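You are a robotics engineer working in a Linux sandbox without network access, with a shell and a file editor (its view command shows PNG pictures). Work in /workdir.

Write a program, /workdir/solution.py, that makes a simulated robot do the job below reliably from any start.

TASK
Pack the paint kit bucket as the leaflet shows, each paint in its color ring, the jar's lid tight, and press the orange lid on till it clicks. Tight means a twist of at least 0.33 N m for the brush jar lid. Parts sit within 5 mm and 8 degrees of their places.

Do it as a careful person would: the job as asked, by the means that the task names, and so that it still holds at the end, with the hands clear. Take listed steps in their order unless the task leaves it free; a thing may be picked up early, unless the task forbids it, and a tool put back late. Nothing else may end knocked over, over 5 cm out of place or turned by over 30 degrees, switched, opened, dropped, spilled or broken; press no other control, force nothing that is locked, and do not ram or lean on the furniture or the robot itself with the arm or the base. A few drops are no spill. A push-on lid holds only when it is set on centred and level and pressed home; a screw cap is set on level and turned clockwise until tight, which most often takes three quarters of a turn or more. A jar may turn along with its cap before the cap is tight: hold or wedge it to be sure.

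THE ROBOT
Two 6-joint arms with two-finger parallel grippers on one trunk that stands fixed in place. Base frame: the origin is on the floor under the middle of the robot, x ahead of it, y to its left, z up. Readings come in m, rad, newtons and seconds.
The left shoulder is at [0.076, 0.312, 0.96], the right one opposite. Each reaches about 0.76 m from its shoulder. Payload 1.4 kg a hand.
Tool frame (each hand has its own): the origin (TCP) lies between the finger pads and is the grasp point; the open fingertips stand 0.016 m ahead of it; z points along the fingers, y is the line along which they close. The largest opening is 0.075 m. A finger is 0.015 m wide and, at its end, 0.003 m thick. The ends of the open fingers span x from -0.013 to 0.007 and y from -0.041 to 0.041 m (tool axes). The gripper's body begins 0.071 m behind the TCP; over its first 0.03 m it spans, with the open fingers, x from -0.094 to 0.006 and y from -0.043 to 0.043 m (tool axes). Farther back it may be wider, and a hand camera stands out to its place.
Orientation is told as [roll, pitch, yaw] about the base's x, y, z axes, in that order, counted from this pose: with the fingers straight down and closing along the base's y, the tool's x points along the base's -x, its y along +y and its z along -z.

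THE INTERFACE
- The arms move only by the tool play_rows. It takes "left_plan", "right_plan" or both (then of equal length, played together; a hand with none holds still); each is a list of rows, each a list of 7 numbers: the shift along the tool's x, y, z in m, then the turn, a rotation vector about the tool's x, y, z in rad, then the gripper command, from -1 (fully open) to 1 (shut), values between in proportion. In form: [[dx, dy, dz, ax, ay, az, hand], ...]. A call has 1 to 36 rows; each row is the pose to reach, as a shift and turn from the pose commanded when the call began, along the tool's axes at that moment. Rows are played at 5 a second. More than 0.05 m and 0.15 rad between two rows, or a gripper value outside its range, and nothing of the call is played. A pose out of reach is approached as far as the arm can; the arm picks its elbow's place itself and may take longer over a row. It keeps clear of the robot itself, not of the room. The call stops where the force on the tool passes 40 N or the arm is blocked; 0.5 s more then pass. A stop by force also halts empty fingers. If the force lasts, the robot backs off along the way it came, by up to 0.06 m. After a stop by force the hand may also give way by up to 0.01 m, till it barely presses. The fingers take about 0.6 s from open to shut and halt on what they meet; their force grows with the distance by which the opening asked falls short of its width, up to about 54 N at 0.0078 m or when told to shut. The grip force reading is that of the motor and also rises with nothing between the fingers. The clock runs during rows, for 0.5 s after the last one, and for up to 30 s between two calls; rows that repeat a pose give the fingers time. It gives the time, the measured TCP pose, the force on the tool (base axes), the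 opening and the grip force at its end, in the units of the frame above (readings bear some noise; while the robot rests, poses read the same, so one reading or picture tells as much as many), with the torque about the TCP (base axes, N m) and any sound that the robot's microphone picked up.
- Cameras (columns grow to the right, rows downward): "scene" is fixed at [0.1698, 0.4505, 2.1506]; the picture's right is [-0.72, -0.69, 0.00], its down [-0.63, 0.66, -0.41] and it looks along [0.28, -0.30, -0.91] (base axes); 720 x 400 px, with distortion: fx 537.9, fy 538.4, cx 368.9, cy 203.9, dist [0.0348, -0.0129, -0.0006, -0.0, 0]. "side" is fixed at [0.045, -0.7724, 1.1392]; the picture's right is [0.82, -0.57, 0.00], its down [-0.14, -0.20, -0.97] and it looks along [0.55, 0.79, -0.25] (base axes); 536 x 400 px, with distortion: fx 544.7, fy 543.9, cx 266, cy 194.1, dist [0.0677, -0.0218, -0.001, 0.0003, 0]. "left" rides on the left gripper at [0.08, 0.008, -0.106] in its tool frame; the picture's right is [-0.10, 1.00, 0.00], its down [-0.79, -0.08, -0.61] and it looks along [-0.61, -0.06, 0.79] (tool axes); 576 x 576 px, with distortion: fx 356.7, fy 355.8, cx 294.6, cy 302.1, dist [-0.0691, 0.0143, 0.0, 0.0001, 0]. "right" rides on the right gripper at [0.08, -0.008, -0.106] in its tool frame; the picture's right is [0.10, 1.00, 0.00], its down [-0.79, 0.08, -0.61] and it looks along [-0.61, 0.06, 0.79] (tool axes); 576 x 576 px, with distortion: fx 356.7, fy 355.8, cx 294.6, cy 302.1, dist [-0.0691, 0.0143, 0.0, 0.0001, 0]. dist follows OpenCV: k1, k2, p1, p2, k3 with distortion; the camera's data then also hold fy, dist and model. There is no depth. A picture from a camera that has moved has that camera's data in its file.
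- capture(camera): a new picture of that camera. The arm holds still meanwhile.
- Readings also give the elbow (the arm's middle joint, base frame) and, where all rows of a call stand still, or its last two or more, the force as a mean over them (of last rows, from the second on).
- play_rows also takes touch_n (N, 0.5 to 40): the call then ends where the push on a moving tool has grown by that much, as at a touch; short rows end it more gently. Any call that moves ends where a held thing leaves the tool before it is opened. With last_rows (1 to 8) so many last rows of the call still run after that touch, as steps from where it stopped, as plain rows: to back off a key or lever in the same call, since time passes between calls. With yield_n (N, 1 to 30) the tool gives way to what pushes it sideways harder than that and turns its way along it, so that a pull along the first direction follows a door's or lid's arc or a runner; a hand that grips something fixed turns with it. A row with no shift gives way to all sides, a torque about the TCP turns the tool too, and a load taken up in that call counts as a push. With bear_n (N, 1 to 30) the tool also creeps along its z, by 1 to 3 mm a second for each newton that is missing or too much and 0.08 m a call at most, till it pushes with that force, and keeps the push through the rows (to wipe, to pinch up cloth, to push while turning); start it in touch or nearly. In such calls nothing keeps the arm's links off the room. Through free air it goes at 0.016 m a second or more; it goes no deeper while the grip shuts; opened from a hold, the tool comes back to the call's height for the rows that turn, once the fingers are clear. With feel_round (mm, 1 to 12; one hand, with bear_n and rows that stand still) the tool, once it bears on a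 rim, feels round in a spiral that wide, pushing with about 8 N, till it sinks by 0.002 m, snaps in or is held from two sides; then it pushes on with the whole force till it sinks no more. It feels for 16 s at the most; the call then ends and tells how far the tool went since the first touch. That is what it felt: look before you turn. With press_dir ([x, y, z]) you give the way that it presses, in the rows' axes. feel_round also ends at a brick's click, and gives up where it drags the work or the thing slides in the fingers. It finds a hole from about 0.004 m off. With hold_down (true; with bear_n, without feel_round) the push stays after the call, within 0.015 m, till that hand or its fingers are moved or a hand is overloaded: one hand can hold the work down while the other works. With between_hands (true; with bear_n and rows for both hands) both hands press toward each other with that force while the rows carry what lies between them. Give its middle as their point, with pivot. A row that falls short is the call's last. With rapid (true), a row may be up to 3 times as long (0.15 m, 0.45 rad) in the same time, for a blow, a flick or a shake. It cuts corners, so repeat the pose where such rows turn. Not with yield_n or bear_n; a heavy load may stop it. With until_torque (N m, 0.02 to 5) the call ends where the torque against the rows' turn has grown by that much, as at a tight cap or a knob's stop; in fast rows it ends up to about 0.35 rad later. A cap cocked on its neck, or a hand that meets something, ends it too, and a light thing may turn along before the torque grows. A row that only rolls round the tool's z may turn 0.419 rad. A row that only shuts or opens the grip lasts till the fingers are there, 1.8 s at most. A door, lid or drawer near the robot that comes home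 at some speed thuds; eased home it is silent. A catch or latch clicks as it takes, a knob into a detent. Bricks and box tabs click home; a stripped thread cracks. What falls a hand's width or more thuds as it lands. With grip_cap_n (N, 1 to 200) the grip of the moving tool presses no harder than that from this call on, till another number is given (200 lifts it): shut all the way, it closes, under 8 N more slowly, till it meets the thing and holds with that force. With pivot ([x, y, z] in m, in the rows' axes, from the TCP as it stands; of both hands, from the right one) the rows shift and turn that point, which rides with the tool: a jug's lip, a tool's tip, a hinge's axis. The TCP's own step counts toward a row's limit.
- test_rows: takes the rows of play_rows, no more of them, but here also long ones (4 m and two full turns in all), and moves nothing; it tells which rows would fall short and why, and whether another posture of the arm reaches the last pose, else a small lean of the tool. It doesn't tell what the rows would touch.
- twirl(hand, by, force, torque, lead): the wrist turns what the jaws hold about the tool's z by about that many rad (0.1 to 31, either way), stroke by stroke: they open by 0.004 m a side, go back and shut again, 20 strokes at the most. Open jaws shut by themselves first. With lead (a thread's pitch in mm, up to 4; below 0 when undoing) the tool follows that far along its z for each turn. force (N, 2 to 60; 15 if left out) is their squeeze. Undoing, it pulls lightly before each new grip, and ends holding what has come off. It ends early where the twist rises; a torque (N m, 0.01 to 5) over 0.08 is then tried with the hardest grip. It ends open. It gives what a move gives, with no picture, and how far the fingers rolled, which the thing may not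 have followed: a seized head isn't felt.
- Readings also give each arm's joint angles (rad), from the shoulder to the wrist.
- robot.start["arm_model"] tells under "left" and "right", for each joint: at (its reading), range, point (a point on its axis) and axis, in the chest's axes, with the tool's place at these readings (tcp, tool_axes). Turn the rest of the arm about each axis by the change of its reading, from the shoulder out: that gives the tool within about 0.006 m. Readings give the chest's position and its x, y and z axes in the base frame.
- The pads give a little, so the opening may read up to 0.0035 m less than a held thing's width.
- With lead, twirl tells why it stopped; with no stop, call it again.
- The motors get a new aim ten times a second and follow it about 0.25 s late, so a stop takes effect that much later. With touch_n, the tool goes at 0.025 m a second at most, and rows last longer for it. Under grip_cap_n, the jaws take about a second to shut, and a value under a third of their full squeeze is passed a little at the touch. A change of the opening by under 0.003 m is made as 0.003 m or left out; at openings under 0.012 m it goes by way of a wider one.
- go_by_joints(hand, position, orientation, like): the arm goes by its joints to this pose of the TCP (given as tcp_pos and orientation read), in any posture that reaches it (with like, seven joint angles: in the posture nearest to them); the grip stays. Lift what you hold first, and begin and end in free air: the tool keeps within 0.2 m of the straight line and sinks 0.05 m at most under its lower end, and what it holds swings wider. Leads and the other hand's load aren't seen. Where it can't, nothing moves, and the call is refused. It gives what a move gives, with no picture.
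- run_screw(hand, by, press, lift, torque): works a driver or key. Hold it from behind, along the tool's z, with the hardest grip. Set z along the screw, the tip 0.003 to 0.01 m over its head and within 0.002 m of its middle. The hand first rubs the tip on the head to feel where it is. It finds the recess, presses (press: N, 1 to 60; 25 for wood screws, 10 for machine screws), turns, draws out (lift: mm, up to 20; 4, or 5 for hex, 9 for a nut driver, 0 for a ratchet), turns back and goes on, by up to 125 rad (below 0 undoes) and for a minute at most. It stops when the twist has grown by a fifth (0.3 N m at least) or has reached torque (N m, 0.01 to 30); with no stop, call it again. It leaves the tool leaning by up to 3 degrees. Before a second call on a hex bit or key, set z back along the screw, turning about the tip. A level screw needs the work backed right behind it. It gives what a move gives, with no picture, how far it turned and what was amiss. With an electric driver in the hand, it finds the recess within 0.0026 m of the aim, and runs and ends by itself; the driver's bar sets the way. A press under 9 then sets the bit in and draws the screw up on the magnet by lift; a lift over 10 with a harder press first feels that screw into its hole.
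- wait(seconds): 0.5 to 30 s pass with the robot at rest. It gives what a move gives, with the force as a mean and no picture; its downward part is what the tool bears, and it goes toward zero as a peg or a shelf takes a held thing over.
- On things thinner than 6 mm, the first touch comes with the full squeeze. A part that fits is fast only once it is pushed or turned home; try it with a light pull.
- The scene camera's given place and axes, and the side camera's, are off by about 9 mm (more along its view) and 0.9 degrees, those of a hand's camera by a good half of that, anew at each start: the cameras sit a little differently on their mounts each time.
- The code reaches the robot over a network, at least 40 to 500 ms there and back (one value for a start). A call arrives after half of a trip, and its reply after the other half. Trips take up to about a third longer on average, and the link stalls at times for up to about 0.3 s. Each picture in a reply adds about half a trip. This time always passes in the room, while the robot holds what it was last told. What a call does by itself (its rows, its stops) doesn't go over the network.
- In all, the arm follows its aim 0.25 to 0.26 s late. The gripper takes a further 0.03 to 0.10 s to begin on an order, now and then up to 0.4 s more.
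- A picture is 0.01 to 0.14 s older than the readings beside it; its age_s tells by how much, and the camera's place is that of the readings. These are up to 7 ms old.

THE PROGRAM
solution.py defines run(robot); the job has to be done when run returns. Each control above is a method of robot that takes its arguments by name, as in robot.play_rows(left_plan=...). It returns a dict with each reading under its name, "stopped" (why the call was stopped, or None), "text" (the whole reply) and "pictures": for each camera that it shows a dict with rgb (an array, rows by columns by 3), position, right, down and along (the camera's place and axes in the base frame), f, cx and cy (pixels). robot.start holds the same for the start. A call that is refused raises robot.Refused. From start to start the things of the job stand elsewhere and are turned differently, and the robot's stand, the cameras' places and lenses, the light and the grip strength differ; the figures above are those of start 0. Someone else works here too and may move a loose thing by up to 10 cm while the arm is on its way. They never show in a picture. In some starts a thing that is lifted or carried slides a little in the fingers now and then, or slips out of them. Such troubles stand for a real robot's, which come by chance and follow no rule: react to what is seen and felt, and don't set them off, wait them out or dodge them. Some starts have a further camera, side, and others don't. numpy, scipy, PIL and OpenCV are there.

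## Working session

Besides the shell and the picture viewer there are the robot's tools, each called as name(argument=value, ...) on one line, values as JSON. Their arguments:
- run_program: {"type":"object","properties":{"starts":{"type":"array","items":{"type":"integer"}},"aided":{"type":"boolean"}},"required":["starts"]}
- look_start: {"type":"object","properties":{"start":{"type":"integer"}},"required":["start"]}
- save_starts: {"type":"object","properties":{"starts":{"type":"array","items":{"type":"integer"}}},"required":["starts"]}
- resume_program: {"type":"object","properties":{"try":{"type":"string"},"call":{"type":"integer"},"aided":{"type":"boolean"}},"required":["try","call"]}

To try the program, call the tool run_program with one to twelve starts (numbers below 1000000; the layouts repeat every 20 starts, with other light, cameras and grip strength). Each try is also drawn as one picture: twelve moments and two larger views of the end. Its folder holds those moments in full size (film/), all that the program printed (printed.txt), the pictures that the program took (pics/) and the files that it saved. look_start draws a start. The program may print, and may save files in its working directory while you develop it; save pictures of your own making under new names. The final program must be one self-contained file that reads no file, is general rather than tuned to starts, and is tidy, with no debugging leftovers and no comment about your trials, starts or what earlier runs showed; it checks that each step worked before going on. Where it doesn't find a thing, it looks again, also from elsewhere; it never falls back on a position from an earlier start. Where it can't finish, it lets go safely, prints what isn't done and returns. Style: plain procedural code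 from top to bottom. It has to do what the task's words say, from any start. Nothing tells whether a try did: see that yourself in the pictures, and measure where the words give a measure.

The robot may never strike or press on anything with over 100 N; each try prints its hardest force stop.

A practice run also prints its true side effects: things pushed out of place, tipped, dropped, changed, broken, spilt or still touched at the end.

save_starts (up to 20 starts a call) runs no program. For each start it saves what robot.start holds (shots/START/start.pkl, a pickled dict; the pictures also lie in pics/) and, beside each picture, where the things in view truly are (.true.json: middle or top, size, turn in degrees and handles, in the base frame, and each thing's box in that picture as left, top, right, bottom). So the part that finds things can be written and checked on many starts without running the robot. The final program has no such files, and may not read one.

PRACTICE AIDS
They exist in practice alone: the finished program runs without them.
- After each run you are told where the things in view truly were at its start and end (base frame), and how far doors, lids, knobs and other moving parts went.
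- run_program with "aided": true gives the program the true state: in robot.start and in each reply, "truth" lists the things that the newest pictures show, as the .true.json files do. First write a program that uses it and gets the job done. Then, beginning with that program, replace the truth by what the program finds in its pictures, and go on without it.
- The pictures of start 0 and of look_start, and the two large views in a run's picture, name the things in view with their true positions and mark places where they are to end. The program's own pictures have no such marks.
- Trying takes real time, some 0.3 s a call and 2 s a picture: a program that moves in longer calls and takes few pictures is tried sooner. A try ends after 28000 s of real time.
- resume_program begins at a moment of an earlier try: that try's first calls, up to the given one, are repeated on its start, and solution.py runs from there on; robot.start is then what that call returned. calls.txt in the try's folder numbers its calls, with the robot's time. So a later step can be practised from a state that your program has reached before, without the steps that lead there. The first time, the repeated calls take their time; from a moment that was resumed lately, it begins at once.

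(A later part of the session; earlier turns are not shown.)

```bash
cd /workdir && cat src/e_move.py src/f_plan.py
```

```text
# ---------------------------------------------------------------- moving the arms

def heed(w, reply):
    """Takes in the readings of a reply."""
    w.reply = reply
    for hand, arm in w.arms.items():
        q = solve(arm, tool_reading(reply, hand), np.array(reply[hand + "_joint angles"])[JOINTS])[0][0]
        keep, shake = np.exp(-norm(q - arm.q) / 0.6), arm.slots[2]
        w.x[shake] *= keep
        w.P[shake, :] *= keep
        w.P[:, shake] *= keep
        loosen(w, shake, SHAKE * np.sqrt(1 - keep ** 2))
        arm.way = np.clip(arm.way + (q - arm.q) / 0.003, -1, 1)
        arm.q, arm.opening = q, reply[hand + "_opening"]
    refresh(w, w.x)


def rows_for(arm, aims):
    steps = inv(chain(arm, arm.aim)[0]) @ chain(arm, np.array(aims))[0]
    return np.c_[steps[:, :3, 3], rotvec(steps), np.full(len(steps), arm.grip)].tolist()


def play(w, arm, aims, **options):
    """Plays joint aims as rows. Returns whether all of them were played."""
    reply = w.robot.play_rows(**{arm.name + "_plan": rows_for(arm, aims)}, **options)
    heed(w, reply)
    whole = not reply["stopped"] and "out of reach" not in reply["text"]
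    arm.aim, arm.strain = (aims[-1], arm.strain) if whole else (arm.q + arm.side * PLAY, np.zeros(6))
    if "now the measured one" in reply["text"]:
        arm.aim, arm.side, arm.strain = arm.q, np.zeros(6), np.zeros(6)
    return whole


def strain_for(arm, q, push):
    """How far the aim has to lie beyond the soft joints for the tool to push down with this force."""
    T, points, axes = chain(arm, q)
    return np.cross(axes, T[:3, 3] - points) @ (-push * Z) / STIFFNESS


def travel(w, arm, path, pace=1.0, rest=2, push=0.0):
    """Goes through a list of joint readings. The aim runs ahead of each joint by the play that friction gives it."""
    corners, q, moved = [arm.aim], arm.q, 0
    for target in path:
        step = np.where(np.abs(target - q) > 7e-4, target - q, 0)
        side, strain = np.where(step != 0, np.sign(step), arm.side), strain_for(arm, target, push)
        corners.append(corners[-1] + (side - arm.side) * PLAY)
        corners.append(corners[-1] + step + strain - arm.strain)
        q, arm.side, arm.strain, moved = q + step, side, strain, moved + np.abs(step)
    line = np.concatenate([[corners[0]], *[between(a, b, 8) for a, b in zip(corners, corners[1:])]])
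    T = chain(arm, line)[0]
    strides = gap(T[:-1], T[1:])
    effort = np.maximum(norm(strides[:, :3]) / 0.04, norm(strides[:, 3:]) / 0.12)
    slack = np.arange(len(effort)) // 8 % 2 == 0
    clock = np.r_[0, np.cumsum(effort / np.where(slack, 1, pace) + 1e-9)]
    ticks = np.r_[between(0, clock[-1] - min(0.35, 0.3 * clock[-1]), int(np.ceil(clock[-1]))), [clock[-1]] * rest, clock[-1]]
    aims = np.stack([np.interp(ticks, clock, column) for column in line.T], 1)
    whole = all(play(w, arm, aims[k:k + 36]) for k in range(0, len(aims), 36))
    if whole:
        arm.way = np.where(moved > 0.03, arm.side, arm.way)
        refresh(w, w.x)
    return whole


def ease(w, arm):
    """Lets the aim sink back to where the arm is, so that it neither bears nor presses."""
    arm.side, arm.strain = np.zeros((2, 6))
    play(w, arm, between(arm.aim, arm.q, 1 + int(np.abs(arm.aim - arm.q).sum() / 0.06)))


def set_fingers(w, arm, opening):
    arm.grip = float(np.clip(1 - opening / 0.0375, -1, 1))
    play(w, arm, [arm.aim] * 3)


def miss_of(arm, T, point):
    """The shift of a point of the tool, and the turn, that are missing to the pose T."""
    return np.r_[apply(T, point) - apply(arm.T, point), rotvec(T @ inv(arm.T))]


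def home_in(w, arm, T, point=np.zeros(3), within=MM, tries=4, pace=0.4):
    """Brings the tool to a nearby pose by the readings, caring most for one of its points. Returns the miss there."""
    for _ in range(tries):
        miss = miss_of(arm, T, point)
        if norm(miss * [1, 1, 0.5, 0.05, 0.05, 0.05]) < within:
            break
        if norm(miss * [1, 1, 1, 0.2, 0.2, 0.2]) > 0.01:
            target, margin = (a[0] for a in reach(w, arm, T, arm.q))
            if margin < 0:
                break
        else:
            _, points, axes = chain(arm, arm.q)
            lever = apply(chain(arm, arm.q)[0], point) - points
            J = np.c_[np.cross(axes, lever), 0.08 * axes]
            target = arm.q + np.linalg.solve(J @ J.T + 0.02 ** 2 * np.eye(6), J @ (miss * [1, 1, 1, 0.08, 0.08, 0.08]))
        turning = np.where(np.abs(target - arm.q) > 7e-4, np.sign(target - arm.q) - arm.way, 0)
        travel(w, arm, [target - turning * w.x[arm.joint_slot[12:]]], pace)
    return miss_of(arm, T, point)


# ---------------------------------------------------------------- keeping clear

def gripper(arm, opening):
    """Points on the hand in its tool frame, each with the room that it needs."""
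    ribs = np.array([[(6.5, 0, 15), (7.5, 0, -15), (8, 2, -50), (8, 3, -70)],
                     [(6.5, 2.5, 15), (8, 7, -15), (8.5, 21, -50), (8.5, 24, -70)],
                     [(-6, 0, 15), (-29, 0, -15), (-59, 2, -50), (-66, 3, -70)],
                     [(-6, 2.5, 15), (-29, 4, -15), (-59, 10, -50), (-66, 20, -70)]]) * MM
    faces = np.concatenate(between(ribs[:2], ribs[2:], 4)[:3])
    finger = np.concatenate([between(a, b, n) for lines, n in ((ribs, 11), (faces, 3)) for line in lines for a, b in zip(line, line[1:])]
                            + [ribs[:, 0]])
    corners = np.array([(6, 45, -71), (-94, 45, -71), (-94, -45, -71), (6, -45, -71), (6, 45, -71)]) * MM
    body = np.concatenate([between(a, b, 14) for a, b in zip(corners, corners[1:])] + [between(corners[0], corners[2], 6)])
    balls = np.r_[between((-44 * MM, 0, -0.08), (-44 * MM, 0, -0.26), 6), between((0, 0, -0.14), arm.given_mount[:3, 3], 5)]
    P = np.concatenate([*on_fingers(finger, opening), body, balls])
    needs = np.r_[np.where(P[:-11, 2] > 8 * MM, -4, 0), [38] * 6, [8] * 4, 18] * MM
    return P, needs


def clearance(arm, T, opening, things, load=None, far=0.012):
    """The least room that the hand, with the points of a load, has among things at each of the poses T, up to far."""
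    P, needs = gripper(arm, opening)
    if load is not None:
        P, needs = np.r_[P, load], np.r_[needs, np.zeros(len(load))]
    P = apply(T, P)
    standing, bulky = [t for t in things if t.name != "mat"], needs > 0
    space = np.empty(P.shape[:-1])
    space[..., bulky], space[..., ~bulky] = room(standing, P[..., bulky, :], 0.065), room(standing, P[..., ~bulky, :], far)
    return ((np.minimum(space, P[..., 2]) if len(standing) < len(things) else space) - needs).min(-1, initial=far)


def tip_point(w, arm):
    """The point of the tool that matters most: the foot of what it holds, else the grasp point."""
    return apply(inv(arm.T), w.things[arm.holds].T[:3, 3]) if arm.holds else np.zeros(3)


def column(w, arm, T, lifts, near):
    """Joint readings for the pose T raised by each lift, leaning forward no more than the arm needs; None where it can't."""
    pivot = apply(T, tip_point(w, arm))
    across = np.cross(unit(np.r_[pivot[:2] - arm.points[0, :2], 0]), Z)
    leans = frame(pivot) @ spin(across, np.arange(0, 42, 3) * DEG) @ frame(-pivot) @ T
    q, margin = reach(w, arm, np.stack([raised(leans, dz) for dz in lifts]), near)
    good = margin.reshape(len(lifts), -1) > 0.05
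    return [row[fine.argmax()] if fine.any() else None for row, fine in zip(q.reshape(len(lifts), -1, 6), good)]


def go_over(w, arm, T):
    """Takes the tool up, across and down to the pose T, as low as is safe. Returns whether it got there."""
    goal = column(w, arm, T, [0], None)[0]
    if goal is None:
        return False
    things = known(w, family(w, arm.name))
    load = apply(inv(arm.T) @ w.things[arm.holds].T, w.things[arm.holds].skin[::3]) if arm.holds else None
    heights = np.arange(min(arm.T[2, 3], T[2, 3]), 0.34, 0.02)
    up = column(w, arm, arm.T, np.maximum(heights - arm.T[2, 3], 0), arm.q)
    down = column(w, arm, T, np.maximum(heights - T[2, 3], 0), goal)
    ways = [k for k in range(len(heights)) if up[k] is not None and down[k] is not None]
    if not ways:
        return False
    opening = arm.opening if arm.holds else max(arm.opening, 0.0375 * (1 - arm.grip))
    rooms = [clearance(arm, true_tool(w, arm, between(up[k], down[k], 24)), opening, things, load, 0.025).min() for k in ways]
    top = ways[np.argmax(np.array(rooms) - 1e-5 * np.arange(len(ways)))]
    pace = 0.7 if arm.holds else 1.0
    rising = [up[k] for k in ways if k <= top and heights[k] > arm.T[2, 3] + 5 * MM]
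    sinking = [down[k] for k in ways[::-1] if k < top and heights[k] > T[2, 3] + 5 * MM] + [goal]
    if rising and not travel(w, arm, rising, pace, rest=0):
        return False
    if heights[top] < T[2, 3] + 5 * MM:
        return travel(w, arm, [goal], pace)
    return travel(w, arm, [down[top]], pace, rest=0) and travel(w, arm, sinking, 0.6 * pace)


def pointing(position, bearing, lean):
    """The tool's pose at a position, its fingers leaning from straight down toward a bearing."""
    return frame(position) @ spin(Z, bearing) @ spin(-Y, lean) @ DOWN


def park(w, arm):
    """Takes an arm out of the way, to its own side."""
    side = np.sign(arm.points[0, 1])
    T = pointing(np.r_[arm.points[0, :2] + [0.21, 0.19 * side], 0.25], 0.5 * side, 0)
    if norm(arm.T[:3, 3] - T[:3, 3]) > 0.07:
        go_over(w, arm, T)
# ---------------------------------------------------------------- choosing grasps and spots

PAD = np.array([-2, 0, 5]) * MM
LEANS = np.array([-45, -30, -20, -10, 0, 8, 15, 22, 30, 37, 45, 52, 60]) * DEG
GRIPS = dict(  # the point between the pads, the bearing and sideways slant of the fingers, and the width there
    paint=[((0, 0, 74), 0, 0, 26)], varnish=[((0, 0, 74), 0, 0, 31)], jar=[((0, 0, 70), 0, 0, 38.8)],
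    cap=[((0, 0, 13), 0, 0, 45)], dauber=[((0, 0, 28), 0, 0, 14)],
    brush=[((x, -8, z), yaw, slant, 16) for yaw in (90, -90)
           for x, z, slant in ((0, 12, 0), (2, 13.6, 20), (-2, 13.6, -20), (3.5, 14.6, 28), (-3.5, 14.6, -28))],
    caddy=[((0, y, 74), yaw, 0, 10.2) for y in (0, -15, 15) for yaw in (90, -90)],
    tray=[((0, 0, 24), yaw, 0, width) for yaw, width in ((90, 9.2), (-90, 9.2), (0, 56))],
    lid=[((0, y, 30), yaw, 0, 14) for y in (0, -15, 15) for yaw in (90, -90)],
    bucket=[((x, y, 122), 0, 0, 2.8) for x in (0, -20, 20) for y in (-108.4, 108.4)]
    + [((-78, 0, 122), yaw, 0, 2.8) for yaw in (90, -90)])


def grasps_of(name):
    """Each way to hold a thing: the tool's pose in the thing's frame, the width there, and what speaks against it."""
    grasps, widths, against = [], [], []
    for point, yaw, slant, width in GRIPS["paint" if name in PAINTS else name.split()[0]]:
        grasps.append(frame(np.multiply(point, MM)) @ spin(Y, slant * DEG) @ pointing(np.zeros(3), yaw * DEG, LEANS) @ frame(-PAD))
        widths.append(np.full(len(LEANS), width * MM))
        against.append((name != "bucket") * abs(point[1]) / 100 + abs(slant) / 40 + 0.5 * np.abs(LEANS - 5 * DEG))
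    return np.concatenate(grasps), np.concatenate(widths), np.concatenate(against)


def alike(name, T):
    """The poses that come to the same as T for a thing: all turns of it if it is round."""
    return T @ spin(Z, np.arange(0, 1 if name in TURNS else 360, 15) * DEG)


def posed(w, name, T):
    """A copy of a thing at another pose."""
    return Record(**{**vars(w.things[name]), "T": T})


def merits(w, arm, T, opening, things, lift, target=()):
    """How good tool poses T are, there and on the way up by lift: -1 if out of reach, the room lacking if too tight."""
    shape, T = T.shape[:-2], T.reshape(-1, 4, 4)
    opening, merit = np.broadcast_to(opening, shape).ravel(), np.full(len(T), -1.0)
    k = np.flatnonzero((T[:, 2, 2] < -0.3) & (norm(apply(T, [(-0.044, 0, -0.24)])[:, 0, :2] - arm.points[0, :2]) < 0.56))
    margin = np.zeros(len(T))
    for dz in (0, lift):
        if len(k):
            found = reach(w, arm, raised(T[k], dz))[1]
            margin[k] = np.minimum(margin[k], found) if dz else found
            k = k[margin[k] > 0.07]
    standing = [t for t in things if t.name != "mat"]
    for width in np.unique(opening[k]):
        m = k[opening[k] == width]
        space = np.min([clearance(arm, raised(T[m], dz), width, standing) for dz in (0, 0.015, 0.04)], 0)
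        least = np.minimum(space, clearance(arm, T[m], width, [w.things["mat"], *target]))
        merit[m] = np.where(least > 0, 1.5 * np.sqrt(np.clip(space / 0.012, 0, 1)) + 0.8 * np.minimum(margin[m] / 0.2, 1), least)
    return merit.reshape(shape)


def wide(width):
    return np.minimum(width + 0.018, 0.075)


def holds_on(w, name, T, things):
    """For each hand the grasps that it can take on a thing at T, with their merits and the tool's poses."""
    grasps, widths, against = grasps_of(name)
    tools, holds = alike(name, T)[None] @ grasps[:, None], []
    for arm in w.arms.values():
        merit = merits(w, arm, tools, wide(widths)[:, None], things, 0.03, [posed(w, name, T)])
        best, k = (merit - 1e-3 * norm(rotvec(tools @ DOWN))).argmax(1), np.flatnonzero(merit.max(1) > 0)
        if len(k):
            holds.append(Record(arm=arm, merit=merit.max(1)[k], tools=tools[k, best[k]], grasps=grasps[k], widths=widths[k],
                                against=against[k]))
    return holds


def holds_now(w, name, things):
    """The same for a thing where it is; if it is in a hand, just that grasp."""
    thing = w.things[name]
    if thing.parent not in HANDS:
        return holds_on(w, name, thing.T, things)
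    arm = w.arms[thing.parent]
    return [Record(arm=arm, merit=np.array([2.0]), tools=arm.T[None], grasps=(inv(thing.T) @ arm.T)[None],
                   widths=np.array([arm.width]), against=np.zeros(1))]


def leaving(w, arm, name, seat, things, grasps, widths):
    """For each grasp its best merit at a seat, and the thing's pose, turn and drop for that."""
    turns, drops = alike(name, np.eye(4)), np.linspace(0, seat.drop, 3 if seat.drop else 1)
    poses = np.concatenate([raised(seat_pose(w, seat) @ turns, dz) for dz in drops])
    merit = np.concatenate([merits(w, arm, part[None] @ grasps[:, None], widths[:, None] + 0.007, things, seat.entry - dz + 0.008)
                            for part, dz in zip(np.split(poses, len(drops)), drops)], 1)
    merit = np.where(merit > 0, merit - np.repeat(drops, len(turns)) * 10, merit)
    best = (merit - 1e-4 * norm(rotvec(poses[None] @ grasps[:, None] @ DOWN))).argmax(1)
    return merit.max(1), turns[best % len(turns)], drops[best // len(turns)]


def seat_on(parent, local, entry=0.0, drop=0.0):
    """A place for a thing: entry is how far above it the thing begins to go in, drop how far it may be let fall."""
    return Record(parent=parent, local=local, entry=entry, drop=drop)


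def seat_pose(w, seat):
    return node_of(w, seat.parent, w.x)[0] @ seat.local


def plan_carry(w, name, holds, seat, things):
    """The best of these holds to take a thing to a seat, or None."""
    best = None
    for hold in holds:
        there = leaving(w, hold.arm, name, seat, things, hold.grasps, hold.widths)[0]
        total = np.where(there > 0, 2 + np.minimum(there, hold.merit) + 0.3 * (there + hold.merit) - hold.against, 0)
        i = total.argmax()
        if total[i] > (best.merit if best else 0):
            best = Record(arm=hold.arm, tool=hold.tools[i], width=hold.widths[i], opening=wide(hold.widths[i]), merit=total[i])
    return best
```

```bash
cd /workdir && cat src/g_find.py src/h_carry.py
```

```text
# ---------------------------------------------------------------- finding things

LARGE = ["lid", "caddy", "tray", "bucket"]
PLAIN = 0.6


def locate(w, names, pics, centre=None, radius=None):
    """Searches pictures for things, on the whole mat or round a centre. The plainest finds are taken first."""
    if centre is None:
        mat = w.things["mat"]
        centre, radius = mat.T[:2, 3], np.abs(mat.T[:2, :2]) @ mat.high[:2]

    def best(name):
        return max((search(w, pic, name, centre, radius) for pic in pics), key=lambda find: find[0])

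    finds, taken = {name: best(name) for name in names}, []
    for _ in range(3 * len(names)):
        name = max(finds, key=lambda n: finds[n][0], default=None)
        if name is None or finds[name][0] < PLAIN:
            break
        T = finds.pop(name)[1]
        if vacant(w, name, T[:3, 3], 0.005):
            turns = T @ spin(Z, np.arange(symmetry(name)) * 2 * np.pi / symmetry(name))
            put(w, name, None, turns[norm(rotvec(turns @ inv(w.things[name].T))).argmin()], 5 * ON_MAT)
            taken.append(name)
        else:
            finds[name] = best(name)
    return taken


def make_way(w, arm):
    for other in w.arms.values():
        if other is not arm:
            park(w, other)


def view_from(w, arm, spot):
    """Takes a picture from high up, with a spot of the table near its middle."""
    toward = spot[:2] - arm.points[0, :2]
    out = np.clip(norm(toward) - 0.08, 0.25, 0.42)
    stand, lean = arm.points[0, :2] + unit(toward) * out, np.clip(1.8 * (norm(toward) - out), 12 * DEG, 35 * DEG)
    make_way(w, arm)
    go_over(w, arm, pointing(np.r_[stand, 0.235], np.arctan2(*toward[::-1]), lean))
    if arm.opening < 0.07:
        set_fingers(w, arm, 0.075)
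    return look(w, arm.name)


def views(w, arms):
    """Pictures of each arm's half of the mat."""
    mat = w.things["mat"].T[:3, 3]
    for arm in arms:
        for y in (0.33, 0.07):
            yield view_from(w, arm, mat + [-0.05, y * np.sign(arm.points[0, 1]), 0])


def find_mat(w, pic):
    """Finds the mat in the picture from above, trying other heights of the table if need be."""
    found = []
    for rise in (0, -0.04, 0.04, -0.08, 0.08):
        trial = Record(**{**vars(pic), "C": raised(pic.C, -rise)})
        found.append((*search(w, trial, "mat", (0.58, 0), (0.15, 0.15)), rise))
        if found[-1][0] > 0.2:
            break
    _, T, rise = max(found, key=lambda find: find[0])
    if T is None:
        raise RuntimeError("the mat was not found")
    w.level += rise
    put(w, "mat", None, T, 20 * ON_MAT * [1, 1, 0, 0, 0, 0.2])
    pic.C = raised(pic.C, -rise)


def unknown(w):
    return [name for name, thing in w.things.items() if not thing.known]


def survey(w):
    """Finds the large things from above, and then all the rest from the hands."""
    for hand, arm in w.arms.items():
        prepare(w, hand, w.robot.start["pictures"][hand])
        park(w, arm)
    above = take_picture(w, "scene")
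    find_mat(w, above)
    locate(w, LARGE, [above])
    for thing in known(w):
        loosen(w, thing.slot, 0.02 * ON_MAT * [1, 1, 0, 0, 0, 0.1])
    fit(w, above)
    pics = list(views(w, w.arms.values()))
    locate(w, [name for name in unknown(w) if name in LARGE], pics)
    locate(w, unknown(w), pics)
    for name in unknown(w):
        hunt(w, name)


def shows(pic, names, share=0.4):
    """Whether a good share of these things' edges were where they should be in a picture."""
    return matched(pic.support, names) > share and sum(pic.support.get(name, (0, 0))[1] for name in names) >= 10


def observe(w, arm):
    """Looks with a hand's camera, and notes what is no longer where it stood."""
    pic = look(w, arm.name)
    for thing in known(w, ["mat"]):
        if thing.parent is None and pic.support.get(thing.name, (0, 0))[1] > 25 and not shows(pic, [thing.name], 0.25):
            thing.doubted |= agreement(pic, pic.C, thing, known(w, [thing.name]), grey_of(w, pic, pic.C)) < 0.25
    return pic


def hunt(w, name):
    """Looks for a lost thing from one place after another."""
    thing = w.things[name]
    arms = sorted((a for a in w.arms.values() if not a.holds), key=lambda a: norm(a.points[0] - thing.T[:3, 3]))
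    if thing.known:
        pic = view_from(w, arms[0], thing.T[:3, 3])
        if shows(pic, family(w, name), 0.5) or locate(w, [name], [pic], thing.T[:2, 3], np.array([0.12, 0.12])):
            thing.doubted = False
            look(w, arms[0].name)
            return
    for pic in views(w, arms):
        if locate(w, [name], [pic]):
            return
    for arm in arms:
        park(w, arm)
    if not locate(w, [name], [look(w, "scene")]):
        raise RuntimeError(f"the {name} was not found")


def settle_doubts(w):
    for thing in known(w):
        if thing.doubted:
            hunt(w, thing.name)
# ---------------------------------------------------------------- taking and setting down

IN_HAND = np.array([1.5, 0.3, 1.5, 8, 25, 8])
PECKS = [np.zeros(3)] * 2 + [turn(Z * 2.4 * k) @ X * (1.2 + 0.2 * k) * MM for k in range(10)]


def lifted(w, arm, T, heights, pace=0.5):
    """Takes the tool straight through the pose T raised by each height."""
    path = [q for q in column(w, arm, T, heights, arm.q) if q is not None]
    return bool(path) and travel(w, arm, path, pace)


def let_go(w, arm, parent, spread):
    """Opens the fingers a little; what they held now rides on the parent."""
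    name, arm.holds = arm.holds, None
    ease(w, arm)
    if name:
        put(w, name, parent, w.things[name].T, spread)
    set_fingers(w, arm, arm.width + 0.007)


def approach(w, name, plan):
    """Brings the open fingers round a thing, by a look from above it and one from close by. Returns whether they are there."""
    arm, thing = plan.arm, w.things[name]
    start = thing.T
    grasp = inv(start) @ plan.tool
    others = known(w, ["mat", *family(w, name)])
    space = min(clearance(arm, plan.tool, plan.opening, others), 8 * MM)
    make_way(w, arm)
    arm.grip = 1 - plan.opening / 0.0375
    if not go_over(w, arm, raised(plan.tool, 0.05)):
        return False
    if not shows(observe(w, arm), family(w, name)):
        thing.doubted = True
        return False
    if norm(thing.T[:3, 3] - start[:3, 3]) > 0.015 or clearance(arm, thing.T @ grasp, plan.opening, others) < space - 2 * MM:
        return False
    home_in(w, arm, raised(thing.T @ grasp, 0.035), within=2.5 * MM)
    lifted(w, arm, thing.T @ grasp, [0.015, 0])
    for _ in range(3):
        if not shows(observe(w, arm), family(w, name), 0.3) or norm(thing.T[:3, 3] - start[:3, 3]) > 0.02:
            lifted(w, arm, arm.T, [0.025, 0.05])
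            thing.doubted = True
            return False
        if norm(miss_of(arm, thing.T @ grasp, PAD)[:3]) < 2 * MM:
            break
        if norm(home_in(w, arm, thing.T @ grasp, PAD, 1.2 * MM)[:3]) < 1.5 * MM:
            break
    return True


def clasp(w, plan):
    """Shuts the fingers. Unless they stop at the planned width, they open again and withdraw."""
    set_fingers(w, plan.arm, 0)
    if max(plan.width - 0.008, MM) < plan.arm.opening < plan.width + 0.003:
        plan.arm.width, plan.arm.shut = plan.width, plan.arm.opening
        return True
    set_fingers(w, plan.arm, plan.opening)
    lifted(w, plan.arm, plan.arm.T, [0.025, 0.05])
    return False


def take(w, name, plan):
    """Grips a thing. Returns whether the fingers hold it."""
    arm, thing = plan.arm, w.things[name]
    grasp = inv(thing.T) @ plan.tool
    if not approach(w, name, plan):
        return False
    held = inv(arm.T) @ thing.T
    if not clasp(w, plan):
        loosen(w, thing.slot, 0.005 * ON_MAT)
        return False
    put(w, name, arm.name, arm.T @ clamped(held, grasp), IN_HAND)
    arm.holds = name
    return True


def clamped(held, grasp):
    """A thing's pose in the tool frame once the pads have centred it and squared it up."""
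    pinched = apply(grasp, PAD)
    across = held[:3, :3] @ grasp[:3, 1]
    R = turn(np.cross(across, Y)) @ held[:3, :3]
    return frame(apply(held, pinched) * [1, 0, 1] - R @ pinched, R)


def still_held(arm):
    return arm.opening > max(arm.shut - 0.003, MM)


def goal_of(w, arm, seat, height):
    """The tool's pose that brings the held thing to a height over its seat."""
    return raised(seat_pose(w, seat), height) @ inv(w.things[arm.holds].T) @ arm.T


def short_of(w, arm, seat, height):
    return miss_of(arm, goal_of(w, arm, seat, height), tip_point(w, arm))


def all_clear(w, arm, seat):
    """Looks, and tells whether the thing is still held and all round its seat is as it was."""
    observe(w, arm)
    spot = seat_pose(w, seat)[:3, 3]
    return still_held(arm) and not any(t.doubted and norm(t.T[:3, 3] - spot) < 0.3 for t in known(w))


def line_up(w, arm, seat, height, within):
    """Brings the held thing to a height over its seat, by sight. Returns whether all was clear."""
    for _ in range(4):
        if not all_clear(w, arm, seat):
            return False
        if norm(short_of(w, arm, seat, height) * [1, 1, 0.3, 0.03, 0.03, 0.03]) < within:
            break
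        home_in(w, arm, goal_of(w, arm, seat, height), tip_point(w, arm), 0.6 * within)
    return True


def lower(w, arm, seat, aside):
    """Lowers the held thing, a little aside, feeling first whether it goes into its seat. Returns whether it did."""
    goal, probe = frame(aside) @ goal_of(w, arm, seat, 0), max(seat.entry - 0.014, seat.drop - 2 * MM)
    lifted(w, arm, goal, [seat.entry + 5 * MM, probe], 0.3)
    if seat.entry and -short_of(w, arm, seat, 0)[2] > (seat.entry + probe) / 2:
        return False
    for _ in range(2):
        left = -short_of(w, arm, seat, seat.drop)[2]
        if left > 1.5 * MM:
            lifted(w, arm, arm.T, -between(0, min(left + MM, 0.06), 1 + int(left / 0.02)), 0.3)
    return -short_of(w, arm, seat, seat.drop)[2] < 0.012


def peck(w, arm, seat):
    """Tries the held thing on its seat until it goes in, learning from each touch. Returns whether it did."""
    drift = np.zeros(3)
    for aside in PECKS:
        if lower(w, arm, seat, aside - drift):
            return True
        drift -= 0.6 * (short_of(w, arm, seat, 0)[:3] + aside) * [1, 1, 0]
        drift *= min(1, 3 * MM / norm(drift))
        ease(w, arm)
        if abs(short_of(w, arm, seat, seat.entry)[2]) < 5 * MM:
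            touches(w, arm.holds, seat.parent, seat.local[2, 3] + seat.entry)
        if not all_clear(w, arm, seat):
            break
    return False


def bring_in(w, arm, seat):
    """Takes the held thing into a seat without letting go. Returns the seat as it was used, or None if it failed."""
    thing = w.things[arm.holds]
    things = known(w, family(w, thing.name))
    merit, turned, drop = leaving(w, arm, thing.name, seat, things, (inv(thing.T) @ arm.T)[None], np.array([arm.width]))
    seat = seat_on(seat.parent, seat.local @ turned[0], seat.entry, drop[0])
    shaft = apply(raised(seat_pose(w, seat), np.arange(0, 0.14, 0.02)), thing.skin[::4])
    near = [apply(t.T, t.skin)[:, 2].max() for t in things if room([t], shaft).min() < 0.02]
    over, poised = max(near, default=0) - seat_pose(w, seat)[2, 3] + 0.025, seat.entry + 5 * MM
    if merit[0] < -4 * MM or not go_over(w, arm, goal_of(w, arm, seat, over)) or not all_clear(w, arm, seat):
        return None
    home_in(w, arm, goal_of(w, arm, seat, over - 0.008), tip_point(w, arm), 2.5 * MM)
    lifted(w, arm, goal_of(w, arm, seat, 0), np.linspace(over - 0.008, poised, 2 + int((over - poised) / 0.03))[1:])
    if line_up(w, arm, seat, poised, 1.2 * MM if seat.entry else 3.5 * MM) and peck(w, arm, seat):
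        return seat
    ease(w, arm)
    lifted(w, arm, arm.T, np.linspace(0, over - poised, 4)[1:])
    return None


def set_down(w, arm, seat):
    """Puts the held thing in a seat and lets go. Returns whether it is seen to stand there."""
    thing, seat = w.things[arm.holds], bring_in(w, arm, seat)
    if seat is None:
        return False
    rest = seat_pose(w, seat) if seat.parent else frame(thing.T[:3, 3] * [1, 1, 0]) @ spin(Z, yaw_of(thing.T))
    let_go(w, arm, seat.parent, ON_MAT)
    put(w, thing.name, seat.parent, rest, 2 * leeway(Record(parent=seat.parent)))
    lifted(w, arm, arm.T, [0.02, 0.045])
    return shows(observe(w, arm), family(w, thing.name))


def free_spots(w, name, things, hand):
    """Poses on the mat with room for a thing, the roomiest and handiest first."""
    mat, skin = w.things["mat"], w.things[name].skin
    grid = np.mgrid[mat.low[0]:mat.high[0]:0.006, mat.low[1]:mat.high[1]:0.012, 0:1].reshape(3, -1).T
    turns = spin(Z, np.array([0, -np.pi / 2, np.pi / 2] if name.startswith("brush") else [0.0]))
    T = (frame(apply(mat.T, grid) * [1, 1, 0])[:, None] @ turns).reshape(-1, 4, 4)
    far = norm(T[:, :2, 3] - w.arms[hand].points[0, :2])
    T, far = T[far < 0.56], far[far < 0.56]
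    P = apply(T, skin[::1 + len(skin) // 40])
    space = room([t for t in things if t.name != "mat"], P).min(1)
    inner = apply(inv(mat.T), 0.7 * P + 0.3 * T[:, None, :3, 3])
    good = (space > 7 * MM) & vacant(w, name, T[:, :3, 3]) & (np.abs(inner[..., :2]) < mat.high[:2]).all((1, 2))
    spots = []
    for spot in T[good][np.argsort((np.maximum(far, 0.4) - 8 * np.minimum(space, 0.025))[good])]:
        if all(norm(spot[:3, 3] - other[:3, 3]) > 0.05 or norm(spot[:3, 0] - other[:3, 0]) > 1 for other in spots):
            spots.append(spot)
    return spots


def stopover(w, name, seat, now, then):
    """A free spot that a thing can be brought to among the things now, and later be taken from to its seat."""
    holds = holds_now(w, name, now)
    best, best_merit = None, 0
    for hand in HANDS:
        for spot in free_spots(w, name, now + then, hand)[:6]:
            first = plan_carry(w, name, holds, seat_on(None, spot), now)
            onward = plan_carry(w, name, holds_on(w, name, spot, then), seat, then) if first or best_merit < 1 else None
            merit = onward and (first.merit + onward.merit if first else 0.1 * onward.merit)
            if merit and merit > best_merit:
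                best, best_merit = seat_on(None, spot), merit
    if best is None:
        raise RuntimeError(f"no way was found to bring the {name} to its place")
    return best


def carry(w, name, choose_seat):
    """Brings a thing to the seat that choose_seat gives, by way of a free spot where no hand can do it in one go."""
    for _ in range(8):
        settle_doubts(w)
        things, goal = known(w, family(w, name)), choose_seat(w, name)
        holds = holds_now(w, name, things)
        seat, plan = goal, plan_carry(w, name, holds, goal, things)
        if not plan:
            seat = stopover(w, name, goal, things, things)
            plan = plan_carry(w, name, holds, seat, things)
        if not plan:
            break
        if (plan.arm.holds or take(w, name, plan)) and set_down(w, plan.arm, seat) and seat is goal:
            return
    raise RuntimeError(f"the {name} could not be brought to its place")
```

```bash
cd /workdir && cat src/i_lids.py src/j_job.py src/z_dev.py build.py sm; cat tmp/xh.py
```

```text
# ---------------------------------------------------------------- the jar's lid

TIGHT = 0.55
MEETING = frame((0.44, -0.01, 0.235)) @ spin(Z, 45 * DEG) @ spin(-Y, 35 * DEG)


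def swing(w, arm, T, axis, start, end, push=0.0, pace=0.6):
    """Takes the tool through the pose T, turned about the z axis of a frame from one angle to another."""
    poses = axis @ spin(Z, between(start, end, 1 + int(abs(end - start) / 0.15))) @ inv(axis) @ T
    return travel(w, arm, [arm.q, *reach(w, arm, poses, arm.q)[0]], pace, push=push)


def screw_down(w):
    """Turns the lid down in short strokes, pressing so that the jar stays. Returns whether the fingers still hold it."""
    arm, cap, stroke = w.arms["right"], w.things["cap"], 30 * DEG
    tool = pointing(apply(cap.T, [0, 0, 0.012]), yaw_of(w.things["bucket"].T) + 60 * DEG, -8 * DEG) @ frame(-PAD)
    plan, grasp = Record(arm=arm, tool=tool, width=0.045, opening=0.051), inv(cap.T) @ tool
    if not approach(w, "cap", plan) or not clasp(w, plan):
        return False
    tool, axis = cap.T @ grasp, frame(cap.T[:3, 3])
    for _ in range(11):
        swing(w, arm, tool, axis, 0, -stroke, push=17)
        ease(w, arm)
        set_fingers(w, arm, plan.opening)
        swing(w, arm, tool, axis, -stroke, 0)
        if not clasp(w, plan):
            return False
    loosen(w, w.things["bucket"].slot, 4 * MM * ON_MAT)
    put(w, "cap", "jar", raised(cap.T, -2 * MM), IN_HAND)
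    return shows(observe(w, arm), ["cap"])


def twist_of(w, arm, axis):
    """The torque with which the hand turns clockwise about the z axis of a frame, as the motors tell it."""
    return np.array(w.reply[arm.name + "_torque"]) @ axis[:3, 2]


def twist_tight(w, arm, jar, free):
    """Turns the lid of the held jar, gripping anew as needed, till the torque is there. Returns whether it is."""
    for _ in range(10):
        start = arm.T
        for _ in range(14):
            swing(w, arm, arm.T, jar.T, 0, -3 * DEG, pace=0.3)
            if twist_of(w, arm, jar.T) - free > TIGHT:
                print(f"the jar's lid is tight: {twist_of(w, arm, jar.T) - free:.2f} N m")
                return True
        ease(w, arm)
        set_fingers(w, arm, 0.056)
        swing(w, arm, start, jar.T, -35 * DEG, 0)
        set_fingers(w, arm, 0)
        if not still_held(arm):
            break
    return False


def tighten(w):
    """Lifts the jar by its lid, holds it with the other hand and twists. Returns whether the lid is tight."""
    right, left, jar = w.arms["right"], w.arms["left"], w.things["jar"]
    put(w, "jar", "right", jar.T, IN_HAND)
    right.holds, grasp = "jar", inv(jar.T) @ right.T
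    lifted(w, right, right.T, between(0, 0.15, 6))
    turned = spin(Z, 15 * DEG + yaw_of(grasp @ DOWN))
    travel(w, right, reach(w, right, MEETING @ inv(turned) @ grasp, right.q)[0], 0.6)
    hold = turned @ pointing([0, 0, 0.024], -110 * DEG, 100 * DEG) @ frame(-PAD)
    left.grip = -1.0
    go_over(w, left, jar.T @ hold @ frame(-0.08 * Z))
    tight = False
    if shows(look(w, "left"), ["jar"]):
        hold = jar.T @ hold
        home_in(w, left, hold @ frame(-0.06 * Z), within=2 * MM)
        travel(w, left, reach(w, left, hold @ frame(np.outer([-0.03, 0], Z)), left.q)[0], 0.5)
        swing(w, right, right.T, jar.T, 0, -5 * DEG, pace=0.3)
        free = twist_of(w, right, jar.T)
        set_fingers(w, left, 0)
        tight = abs(left.opening - 0.041) < 0.004 and twist_tight(w, right, jar, free)
        ease(w, right)
        set_fingers(w, left, 0.075)
        travel(w, left, reach(w, left, hold @ frame(np.outer([-0.03, -0.09], Z)), left.q)[0], 0.7)
    park(w, left)
    loosen(w, jar.slot, IN_HAND * MM)
    return tight


def close_jar(w):
    if screw_down(w):
        tighten(w)
    carry(w, "jar", seat_for)


# ---------------------------------------------------------------- the bucket's lid

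def draw_near(w):
    """Hooks two open fingers behind the lid's handle and draws it over the mat toward the robot."""
    lid = w.things["lid"]
    arm = w.arms["left" if lid.T[1, 3] > 0 else "right"]
    leans = np.arange(25, 65, 3) * DEG
    hooks = np.array([pointing([0.014 + 0.02 * np.tan(a), 0, 0.022], 0, a) @ frame([-7 * MM, 0, -14 * MM]) for a in leans])
    fine = np.min([reach(w, arm, raised(lid.T @ hooks, dz))[1] for dz in (0, 0.05)], 0) > 0.08
    hook = hooks[fine.argmax()]
    make_way(w, arm)
    arm.grip = 1 - 0.06 / 0.0375
    start = lid.T
    if not go_over(w, arm, raised(lid.T @ hook, 0.05)) or not shows(observe(w, arm), ["lid"]):
        lid.doubted = True
    if lid.doubted or norm(lid.T[:3, 3] - start[:3, 3]) > 0.015:
        return
    home_in(w, arm, raised(lid.T @ hook, 0.035), within=2 * MM)
    lifted(w, arm, lid.T @ hook, [0.015, 0])
    home_in(w, arm, lid.T @ hook, within=1.5 * MM)
    goal = frame([0.485, np.sign(lid.T[1, 3]) * 0.28, 0])
    way = nudged(lid.T, between(np.zeros(6), gap(lid.T, goal @ frame(-0.008 * X)), 10))
    travel(w, arm, reach(w, arm, way @ hook, arm.q)[0], 0.3)
    lifted(w, arm, frame(0.006 * X) @ arm.T, [0, 0.025, 0.05])
    put(w, "lid", None, goal, 8 * ON_MAT * [1, 1, 1, 1, 1, 0.4])
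    observe(w, arm)


def close_bucket(w):
    for _ in range(4):
        settle_doubts(w)
        things = known(w, ["lid"])
        plan = plan_carry(w, "lid", holds_now(w, "lid", things), SEATS["lid"], things)
        if not plan:
            draw_near(w)
        elif take(w, "lid", plan):
            arm = plan.arm
            seat = bring_in(w, arm, SEATS["lid"])
            say("seat", seat is not None); tr2(w)
            for push in (8, 14, 20, 26, 32):
                travel(w, arm, [arm.q], push=push); say(push, short_of(w, arm, SEATS["lid"], 0) * 1e3, ft(w, arm)); tr2(w)
            let_go(w, arm, "bucket", IN_HAND)
            lifted(w, arm, arm.T, [0.02, 0.045]); observe(w, arm); tr2(w)
            park(w, arm)
            return
# ---------------------------------------------------------------- the job

def seat_mm(parent, position, entry, drop=0):
    return seat_on(parent, frame(np.multiply(position, MM)), entry * MM, drop * MM)


SEATS = {"caddy": seat_mm("bucket", (0, 0, 4), 94, 8),
         "jar": seat_mm("caddy", (*HOLES["jar"][:2], 4), 24, 12),
         "cap": seat_mm("jar", (0, 0, 66), 10),
         **{name: seat_mm("caddy", (*HOLES[name][:2], 4), 24, 12) for name in ("varnish", *PAINTS)},
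         "tray": seat_mm("bucket", (0, 0, 98.5), 37),
         "brush 1": seat_mm("tray", (46, 0, 3), 9), "brush 2": seat_mm("tray", (-46, 0, 3), 9),
         "dauber 1": seat_mm("tray", (0, 66, 3), 9), "dauber 2": seat_mm("tray", (0, -66, 3), 9),
         "lid": seat_mm("bucket", (0, 0, 124), 11.5)}
WORK_PLACE = frame((0.455, -0.03, 0))


def end_pose(name):
    return end_pose(SEATS[name].parent) @ SEATS[name].local if name in SEATS else WORK_PLACE


def staged(w, name):
    """The other things as they will stand when this one's turn comes."""
    before = ["bucket", *list(SEATS)[:list(SEATS).index(name)]]
    return [posed(w, other, end_pose(other)) for other in before] + known(w, [*before, name])


def end_seat(name):
    return seat_on(None, end_pose(name), SEATS[name].entry, SEATS[name].drop)


def waiting_spot(w, name):
    return stopover(w, name, end_seat(name), known(w, [name]), staged(w, name))


def clear_for_bucket(w, name):
    """Sets a small thing aside if it is in the bucket's way, or could not be packed from where it is."""
    thing, then = w.things[name], staged(w, name)
    in_the_way = room(then[:1], apply(thing.T, thing.skin)).min() < 0.015
    if in_the_way or not plan_carry(w, name, holds_now(w, name, then), end_seat(name), then):
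        carry(w, name, waiting_spot)


def seat_for(w, name):
    return SEATS.get(name, seat_on(None, WORK_PLACE))


def pack(w, name):
    if name == "lid":
        return close_bucket(w)
    carry(w, name, seat_for)
    if name == "cap":
        close_jar(w)


def steps(w):
    small = sorted((name for name in SEATS if name not in LARGE), key=lambda n: (n in HOLES, -w.things[n].high[1]))
    return [(clear_for_bucket, name) for name in small] + [(pack, name) for name in ("bucket", *SEATS)]


def run(robot):
    w = new_world(robot)
    survey(w)
    for action, name in steps(w):
        action(w, name)
import pickle, time, os, sys, traceback, copy
np.set_printoptions(precision=1, suppress=True, linewidth=200)
import ctypes
    for f in ("scipy_openblas_set_num_threads64_", "scipy_openblas_set_num_threads", "openblas_set_num_threads"):
        getattr(ctypes.CDLL(l), f, lambda n: 0)(1)
cv2.setNumThreads(1)
RESUME = None; STOP = 99; VERB = 1; AFTER = None
D = Record(calls=0, pics=0, truth=None, t0=time.time(), clock=0)
TRUE = {"caddy": "paint caddy", "varnish": "varnish bottle", "jar": "brush jar", "tray": "brush tray", "cap": "brush jar lid", "lid": "paint kit lid", "brush": "short foam brush", "dauber": "sponge dauber"}
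class Spy:
    def __init__(s, r): s.r = r; s.start = r.start; s.Refused = r.Refused
    def __getattr__(s, k):
        def f(**a):
            D.calls += 1; r = getattr(s.r, k)(**a); D.clock = r.get("time_s", D.clock); D.last = r
            if r.get("truth") and k == "capture": D.truth = r["truth"]
            extra = [l for l in r["text"].split("\n") if any(x in l.lower() for x in ("sound", "heard", "reach", "stopped", "short"))]
            if r["stopped"] or extra or VERB > 2: say("  !", k, {x: y for x, y in a.items() if "plan" not in x}, (" | ".join(extra) or str(r["stopped"]))[:130])
            return r
        return f
def say(*a, loud=False):
    os.makedirs("dbg", exist_ok=True); print(f"[{D.calls}]", *a, file=open("dbg/log.txt", "a"))
    if loud: print(f"[{D.calls} {D.clock:.0f}s]", *a, flush=True)
def snapshot(w):
    return dict(x=w.x, P=w.P, level=w.level, arms=w.arms, cameras=w.cameras, calls=D.calls, pics=D.pics, extra={k: v for k, v in vars(w).items() if k not in ("robot", "x", "P", "level", "arms", "cameras", "things", "reply")},
                things={n: {k: v for k, v in vars(t).items() if k not in ("shape", "skin", "G", "low", "high")} for n, t in w.things.items()})
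def restore(s, robot=None):
    w = Record(robot=robot, x=s["x"].copy(), P=s["P"].copy(), level=s["level"], arms=copy.deepcopy(s["arms"]), cameras=s["cameras"], things={}, reply=None, **s["extra"])
    for n, shape in kit_shapes().items():
        skin = skin_of(shape); w.things[n] = Record(shape=shape, skin=skin, low=skin.min(0), high=skin.max(0), **{"doubted": False, **s["things"][n]})
    for a in w.arms.values(): a.strain = getattr(a, "strain", np.zeros(6))
    refresh(w, w.x); D.calls, D.pics = s["calls"], s["pics"]
    return w
def overlay(w, pic, k=1.0):
    T = known(w); E = visible_edges(pic, pic.C, T, T); uv = project(pic, pic.C, E.P)
    im = cv2.resize(np.clip(pic.image * (0.7 + 0.3 * pic.clear[..., None]) * 1.2, 0, 255).astype("u1"), None, fx=k, fy=k, interpolation=cv2.INTER_CUBIC)
    if len(uv):
        off, sure = find_edges(pic, uv, E.n, E.step, 2)
        for u, o, s in zip(uv, off, sure): cv2.circle(im, tuple(int(round(v)) for v in (u + .5) * k - .5), 1, (0, 255, 0) if s > .3 and abs(o) < 1.2 else (255, 0, 255), -1)
    return im
def true_of(w, name):
    if not D.truth or name in ("mat", "bucket"): return None
    t = w.things[name]; c = apply(inv(node_of(w, "base", w.x)[0]) @ t.T, (t.low + t.high) / 2)
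    L = [e for e in (D.truth["things"] if isinstance(D.truth, dict) else D.truth) if e["name"] == TRUE.get(name.split()[0], "travel paint")]
    if not L: return None
    e = min(L, key=lambda e: norm(e["centre"] - c)); return (c - e["centre"]) * 1e3, e
_take_picture, _look, _put, _travel, _home_in = take_picture, look, put, travel, home_in
def take_picture(w, camera):
    p = w.robot.capture(camera=camera)["pictures"][camera]; D.pics += 1
    os.makedirs("dbg", exist_ok=True); s = snapshot(w); s["P"] = s["P"].astype("f4"); s["truth"] = D.truth; s["camera"] = camera
    s["picture"] = {**p, "rgb": cv2.imencode(".png", p["rgb"])[1]}
    pickle.dump(s, open(f"dbg/p{D.pics:03d}.pkl", "wb"))
    return prepare(w, camera, p)
def look(w, camera):
    pic = _look(w, camera); S = pic.support; arm = w.arms.get(camera)
    cv2.imwrite(f"dbg/p{D.pics:03d}.jpg", overlay(w, pic)[..., ::-1], [1, 85])
    o = f"  look {D.pics} {camera[0]} all {np.average([v[0] for v in S.values()], weights=[v[1] for v in S.values()]) if S else 0:.2f}"
    o += " low:" + ",".join(f"{n}{v[0]:.1f}/{v[1]}" for n, v in S.items() if v[0] < 0.4 and v[1] > 15 and n != "mat")
    n = getattr(D, "focus", None)
    if n:
        o += f" | {n} {S.get(n, (0, 0))[0]:.2f}/{S.get(n, (0, 0))[1]}"; a = true_of(w, n); par = getattr(D, "parent", None); b = true_of(w, par) if par and w.things[n].parent else None
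        if a: o += f" err {a[0] - b[0]} rel" if b else f" err {a[0]}"; o += f" tilt {tilt_of(w.things[n].T) / DEG:.1f}/{a[1]['tilt']}"
    if VERB: say(o)
    return pic
def home_in(w, arm, T, *a, **k):
    m0 = miss_of(arm, T, a[0] if a else np.zeros(3)); c = D.calls; m = _home_in(w, arm, T, *a, **k)
    if VERB > 1: say("  home", m0 * 1e3, "->", m * 1e3, D.calls - c)
    return m
_set_fingers = set_fingers
def set_fingers(w, arm, opening):
    _set_fingers(w, arm, opening)
    if opening == 0: say(f"  shut {arm.opening * 1e3:.1f}")
def wrap_fn(name, before=None, show=lambda r: r):
    f = globals()[name]
    def g(w, *a, **k):
        if before: before(w, *a, **k)
        r = f(w, *a, **k); say(name, "->", show(r)); return r
    globals()[name] = g
_lower = lower
def lower(w, arm, seat, aside):
    m0 = short_of(w, arm, seat, 0)[:3]; f0 = w.reply[arm.name + "_ft_force"][2]; r = _lower(w, arm, seat, aside)
    say("  lower", r, "aside", aside[:2] * 1e3, "from", -m0 * 1e3, "to", -short_of(w, arm, seat, 0)[:3] * 1e3, f"drop {seat.drop * 1e3:.0f} Fz {f0}->{w.reply[arm.name + '_ft_force'][2]}"); return r
def _b_take(w, name, plan):
    D.focus = name; g = plan.tool
    say(f"take {name} at {w.things[name].T[:3, 3] * 1e3} {plan.arm.name} merit {plan.merit:.1f} lean {np.arccos(-g[2, 2]) / DEG:.0f} bearing {yaw_of(plan.tool @ DOWN) / DEG:.0f}")
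def _b_set(w, arm, seat, *a):
    D.parent = seat.parent; say(f"set {arm.holds} w {arm.opening * 1e3:.1f} on {seat.parent} {seat_pose(w, seat)[:3, 3] * 1e3}")
wrap_fn("take", _b_take); wrap_fn("set_down", _b_set); wrap_fn("hunt", lambda w, n: say("hunt", n)); wrap_fn("locate")
def run(robot):
    spy = Spy(robot)
    if RESUME:
        w = restore(pickle.load(open(f"/workdir/runs/{RESUME[0]}/dbg/s{RESUME[1]}.pkl", "rb")), spy); first = RESUME[-1]
    else:
        w = new_world(spy); survey(w); first = 0
        say("survey", " ".join(f"{t.name}{t.T[:2, 3] * 1e3}" for t in known(w)), f"cpu {time.time() - D.t0:.0f}")
    os.makedirs("dbg", exist_ok=True)
    try:
        for i, (action, name) in enumerate(steps(w)):
            if i < first: continue
            pickle.dump(snapshot(w), open(f"dbg/s{i}.pkl", "wb")); D.focus = None
            if i >= STOP: say("STOP", i); break
            say(f"== STEP {i} {action.__name__[:4]} {name} real {time.time() - D.t0:.0f}"); action(w, name)
        if AFTER: AFTER(w)
    except Exception:
        say(traceback.format_exc()[-500:], loud=True); pickle.dump(snapshot(w), open("dbg/send.pkl", "wb"))
    say("END real", round(time.time() - D.t0), loud=True)
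import sys,glob
parts=[open(f).read().rstrip('\n') for f in sorted(glob.glob('/workdir/src/[a-y]_*.py'))]
open('/workdir/lib.py','w').write('\n\n\n'.join(parts)+'\n')
if len(sys.argv)>1 and sys.argv[1]=='final': open('/workdir/solution.py','w').write('\n\n\n'.join(parts)+'\n')
elif len(sys.argv)>1:
    parts.append(open('/workdir/src/z_dev.py').read())
    for a in sys.argv[1:]:
        if a.endswith('.py'): parts.append(open(a).read())
        elif '=' in a: parts.append(a)
    open('/workdir/solution.py','w').write('\n\n\n'.join(parts)+'\n')
#!/bin/bash
# sm run [start]: compact summary of a log
for d in /workdir/runs/$(printf %03d $1)_start${2:-*}; do echo "#### $d"; python3 - $d/dbg/log.txt <<'P'
import sys,re
o=''
for l in open(sys.argv[1]):
    m=re.match(r'\[(\d+)\] +(.*)',l)
    if not m: continue
    c,t=m.groups()
    if t.startswith('== STEP'):
        p=t.split()
        if o.endswith('] '): o=o[:o.rfind('\n')]
        o+=f"\n{p[2]} {' '.join(p[4:-2])} [{c}] "
    elif t.startswith('take') and ' at ' in t: p=t.split(); o+=f"{p[-7][0].upper()}{p[-3]}/{p[-1]} "
    elif t=='take -> False': o+=f'TAKE-FAIL[{c}] '
    elif t=='set_down -> False': o+=f'SET-FAIL[{c}] '
    elif t.startswith('lower'): o+='x' if 'False' in t else 'v '
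    elif t.startswith('set ') and 'None' in t: o+='->('+' '.join(x.split('.')[0] for x in re.findall(r'-?[\d.]+',t[t.index('['):])[:2])+') '
    elif t.startswith('hunt') and '->' not in t: o+=t+' '
    elif t.startswith('!'): o+='{'+t[2:70]+'} '
    elif t.startswith(('END','NOTE')): o+=t+' '
    elif t.startswith(('Trace','~')) : o+='ERR '
print(o); L=open(sys.argv[1]).read().split('\n'); print(*[l for l in L if 'Error' in l][-1:])
P
done
def tru(w, cam="right"):
    w.robot.capture(camera=cam); L = D.truth["things"] if isinstance(D.truth, dict) else D.truth
    return {e["name"]: e for e in L}
def ft(w, arm):
    r = w.reply; return f"F{np.array(r[arm.name + '_ft_force'])} Mz {r[arm.name + '_torque'][2]:.2f} b{yaw_of(arm.T @ DOWN) / DEG:.0f} o{arm.opening * 1e3:.1f}"
def tr2(w):
    E = tru(w, "scene"); say("   ", [(np.array(E[k]["centre"]) * 1e3, E[k]["yaw"], E[k]["tilt"]) for k in ("paint kit lid", "paint kit bucket") if k in E])
```

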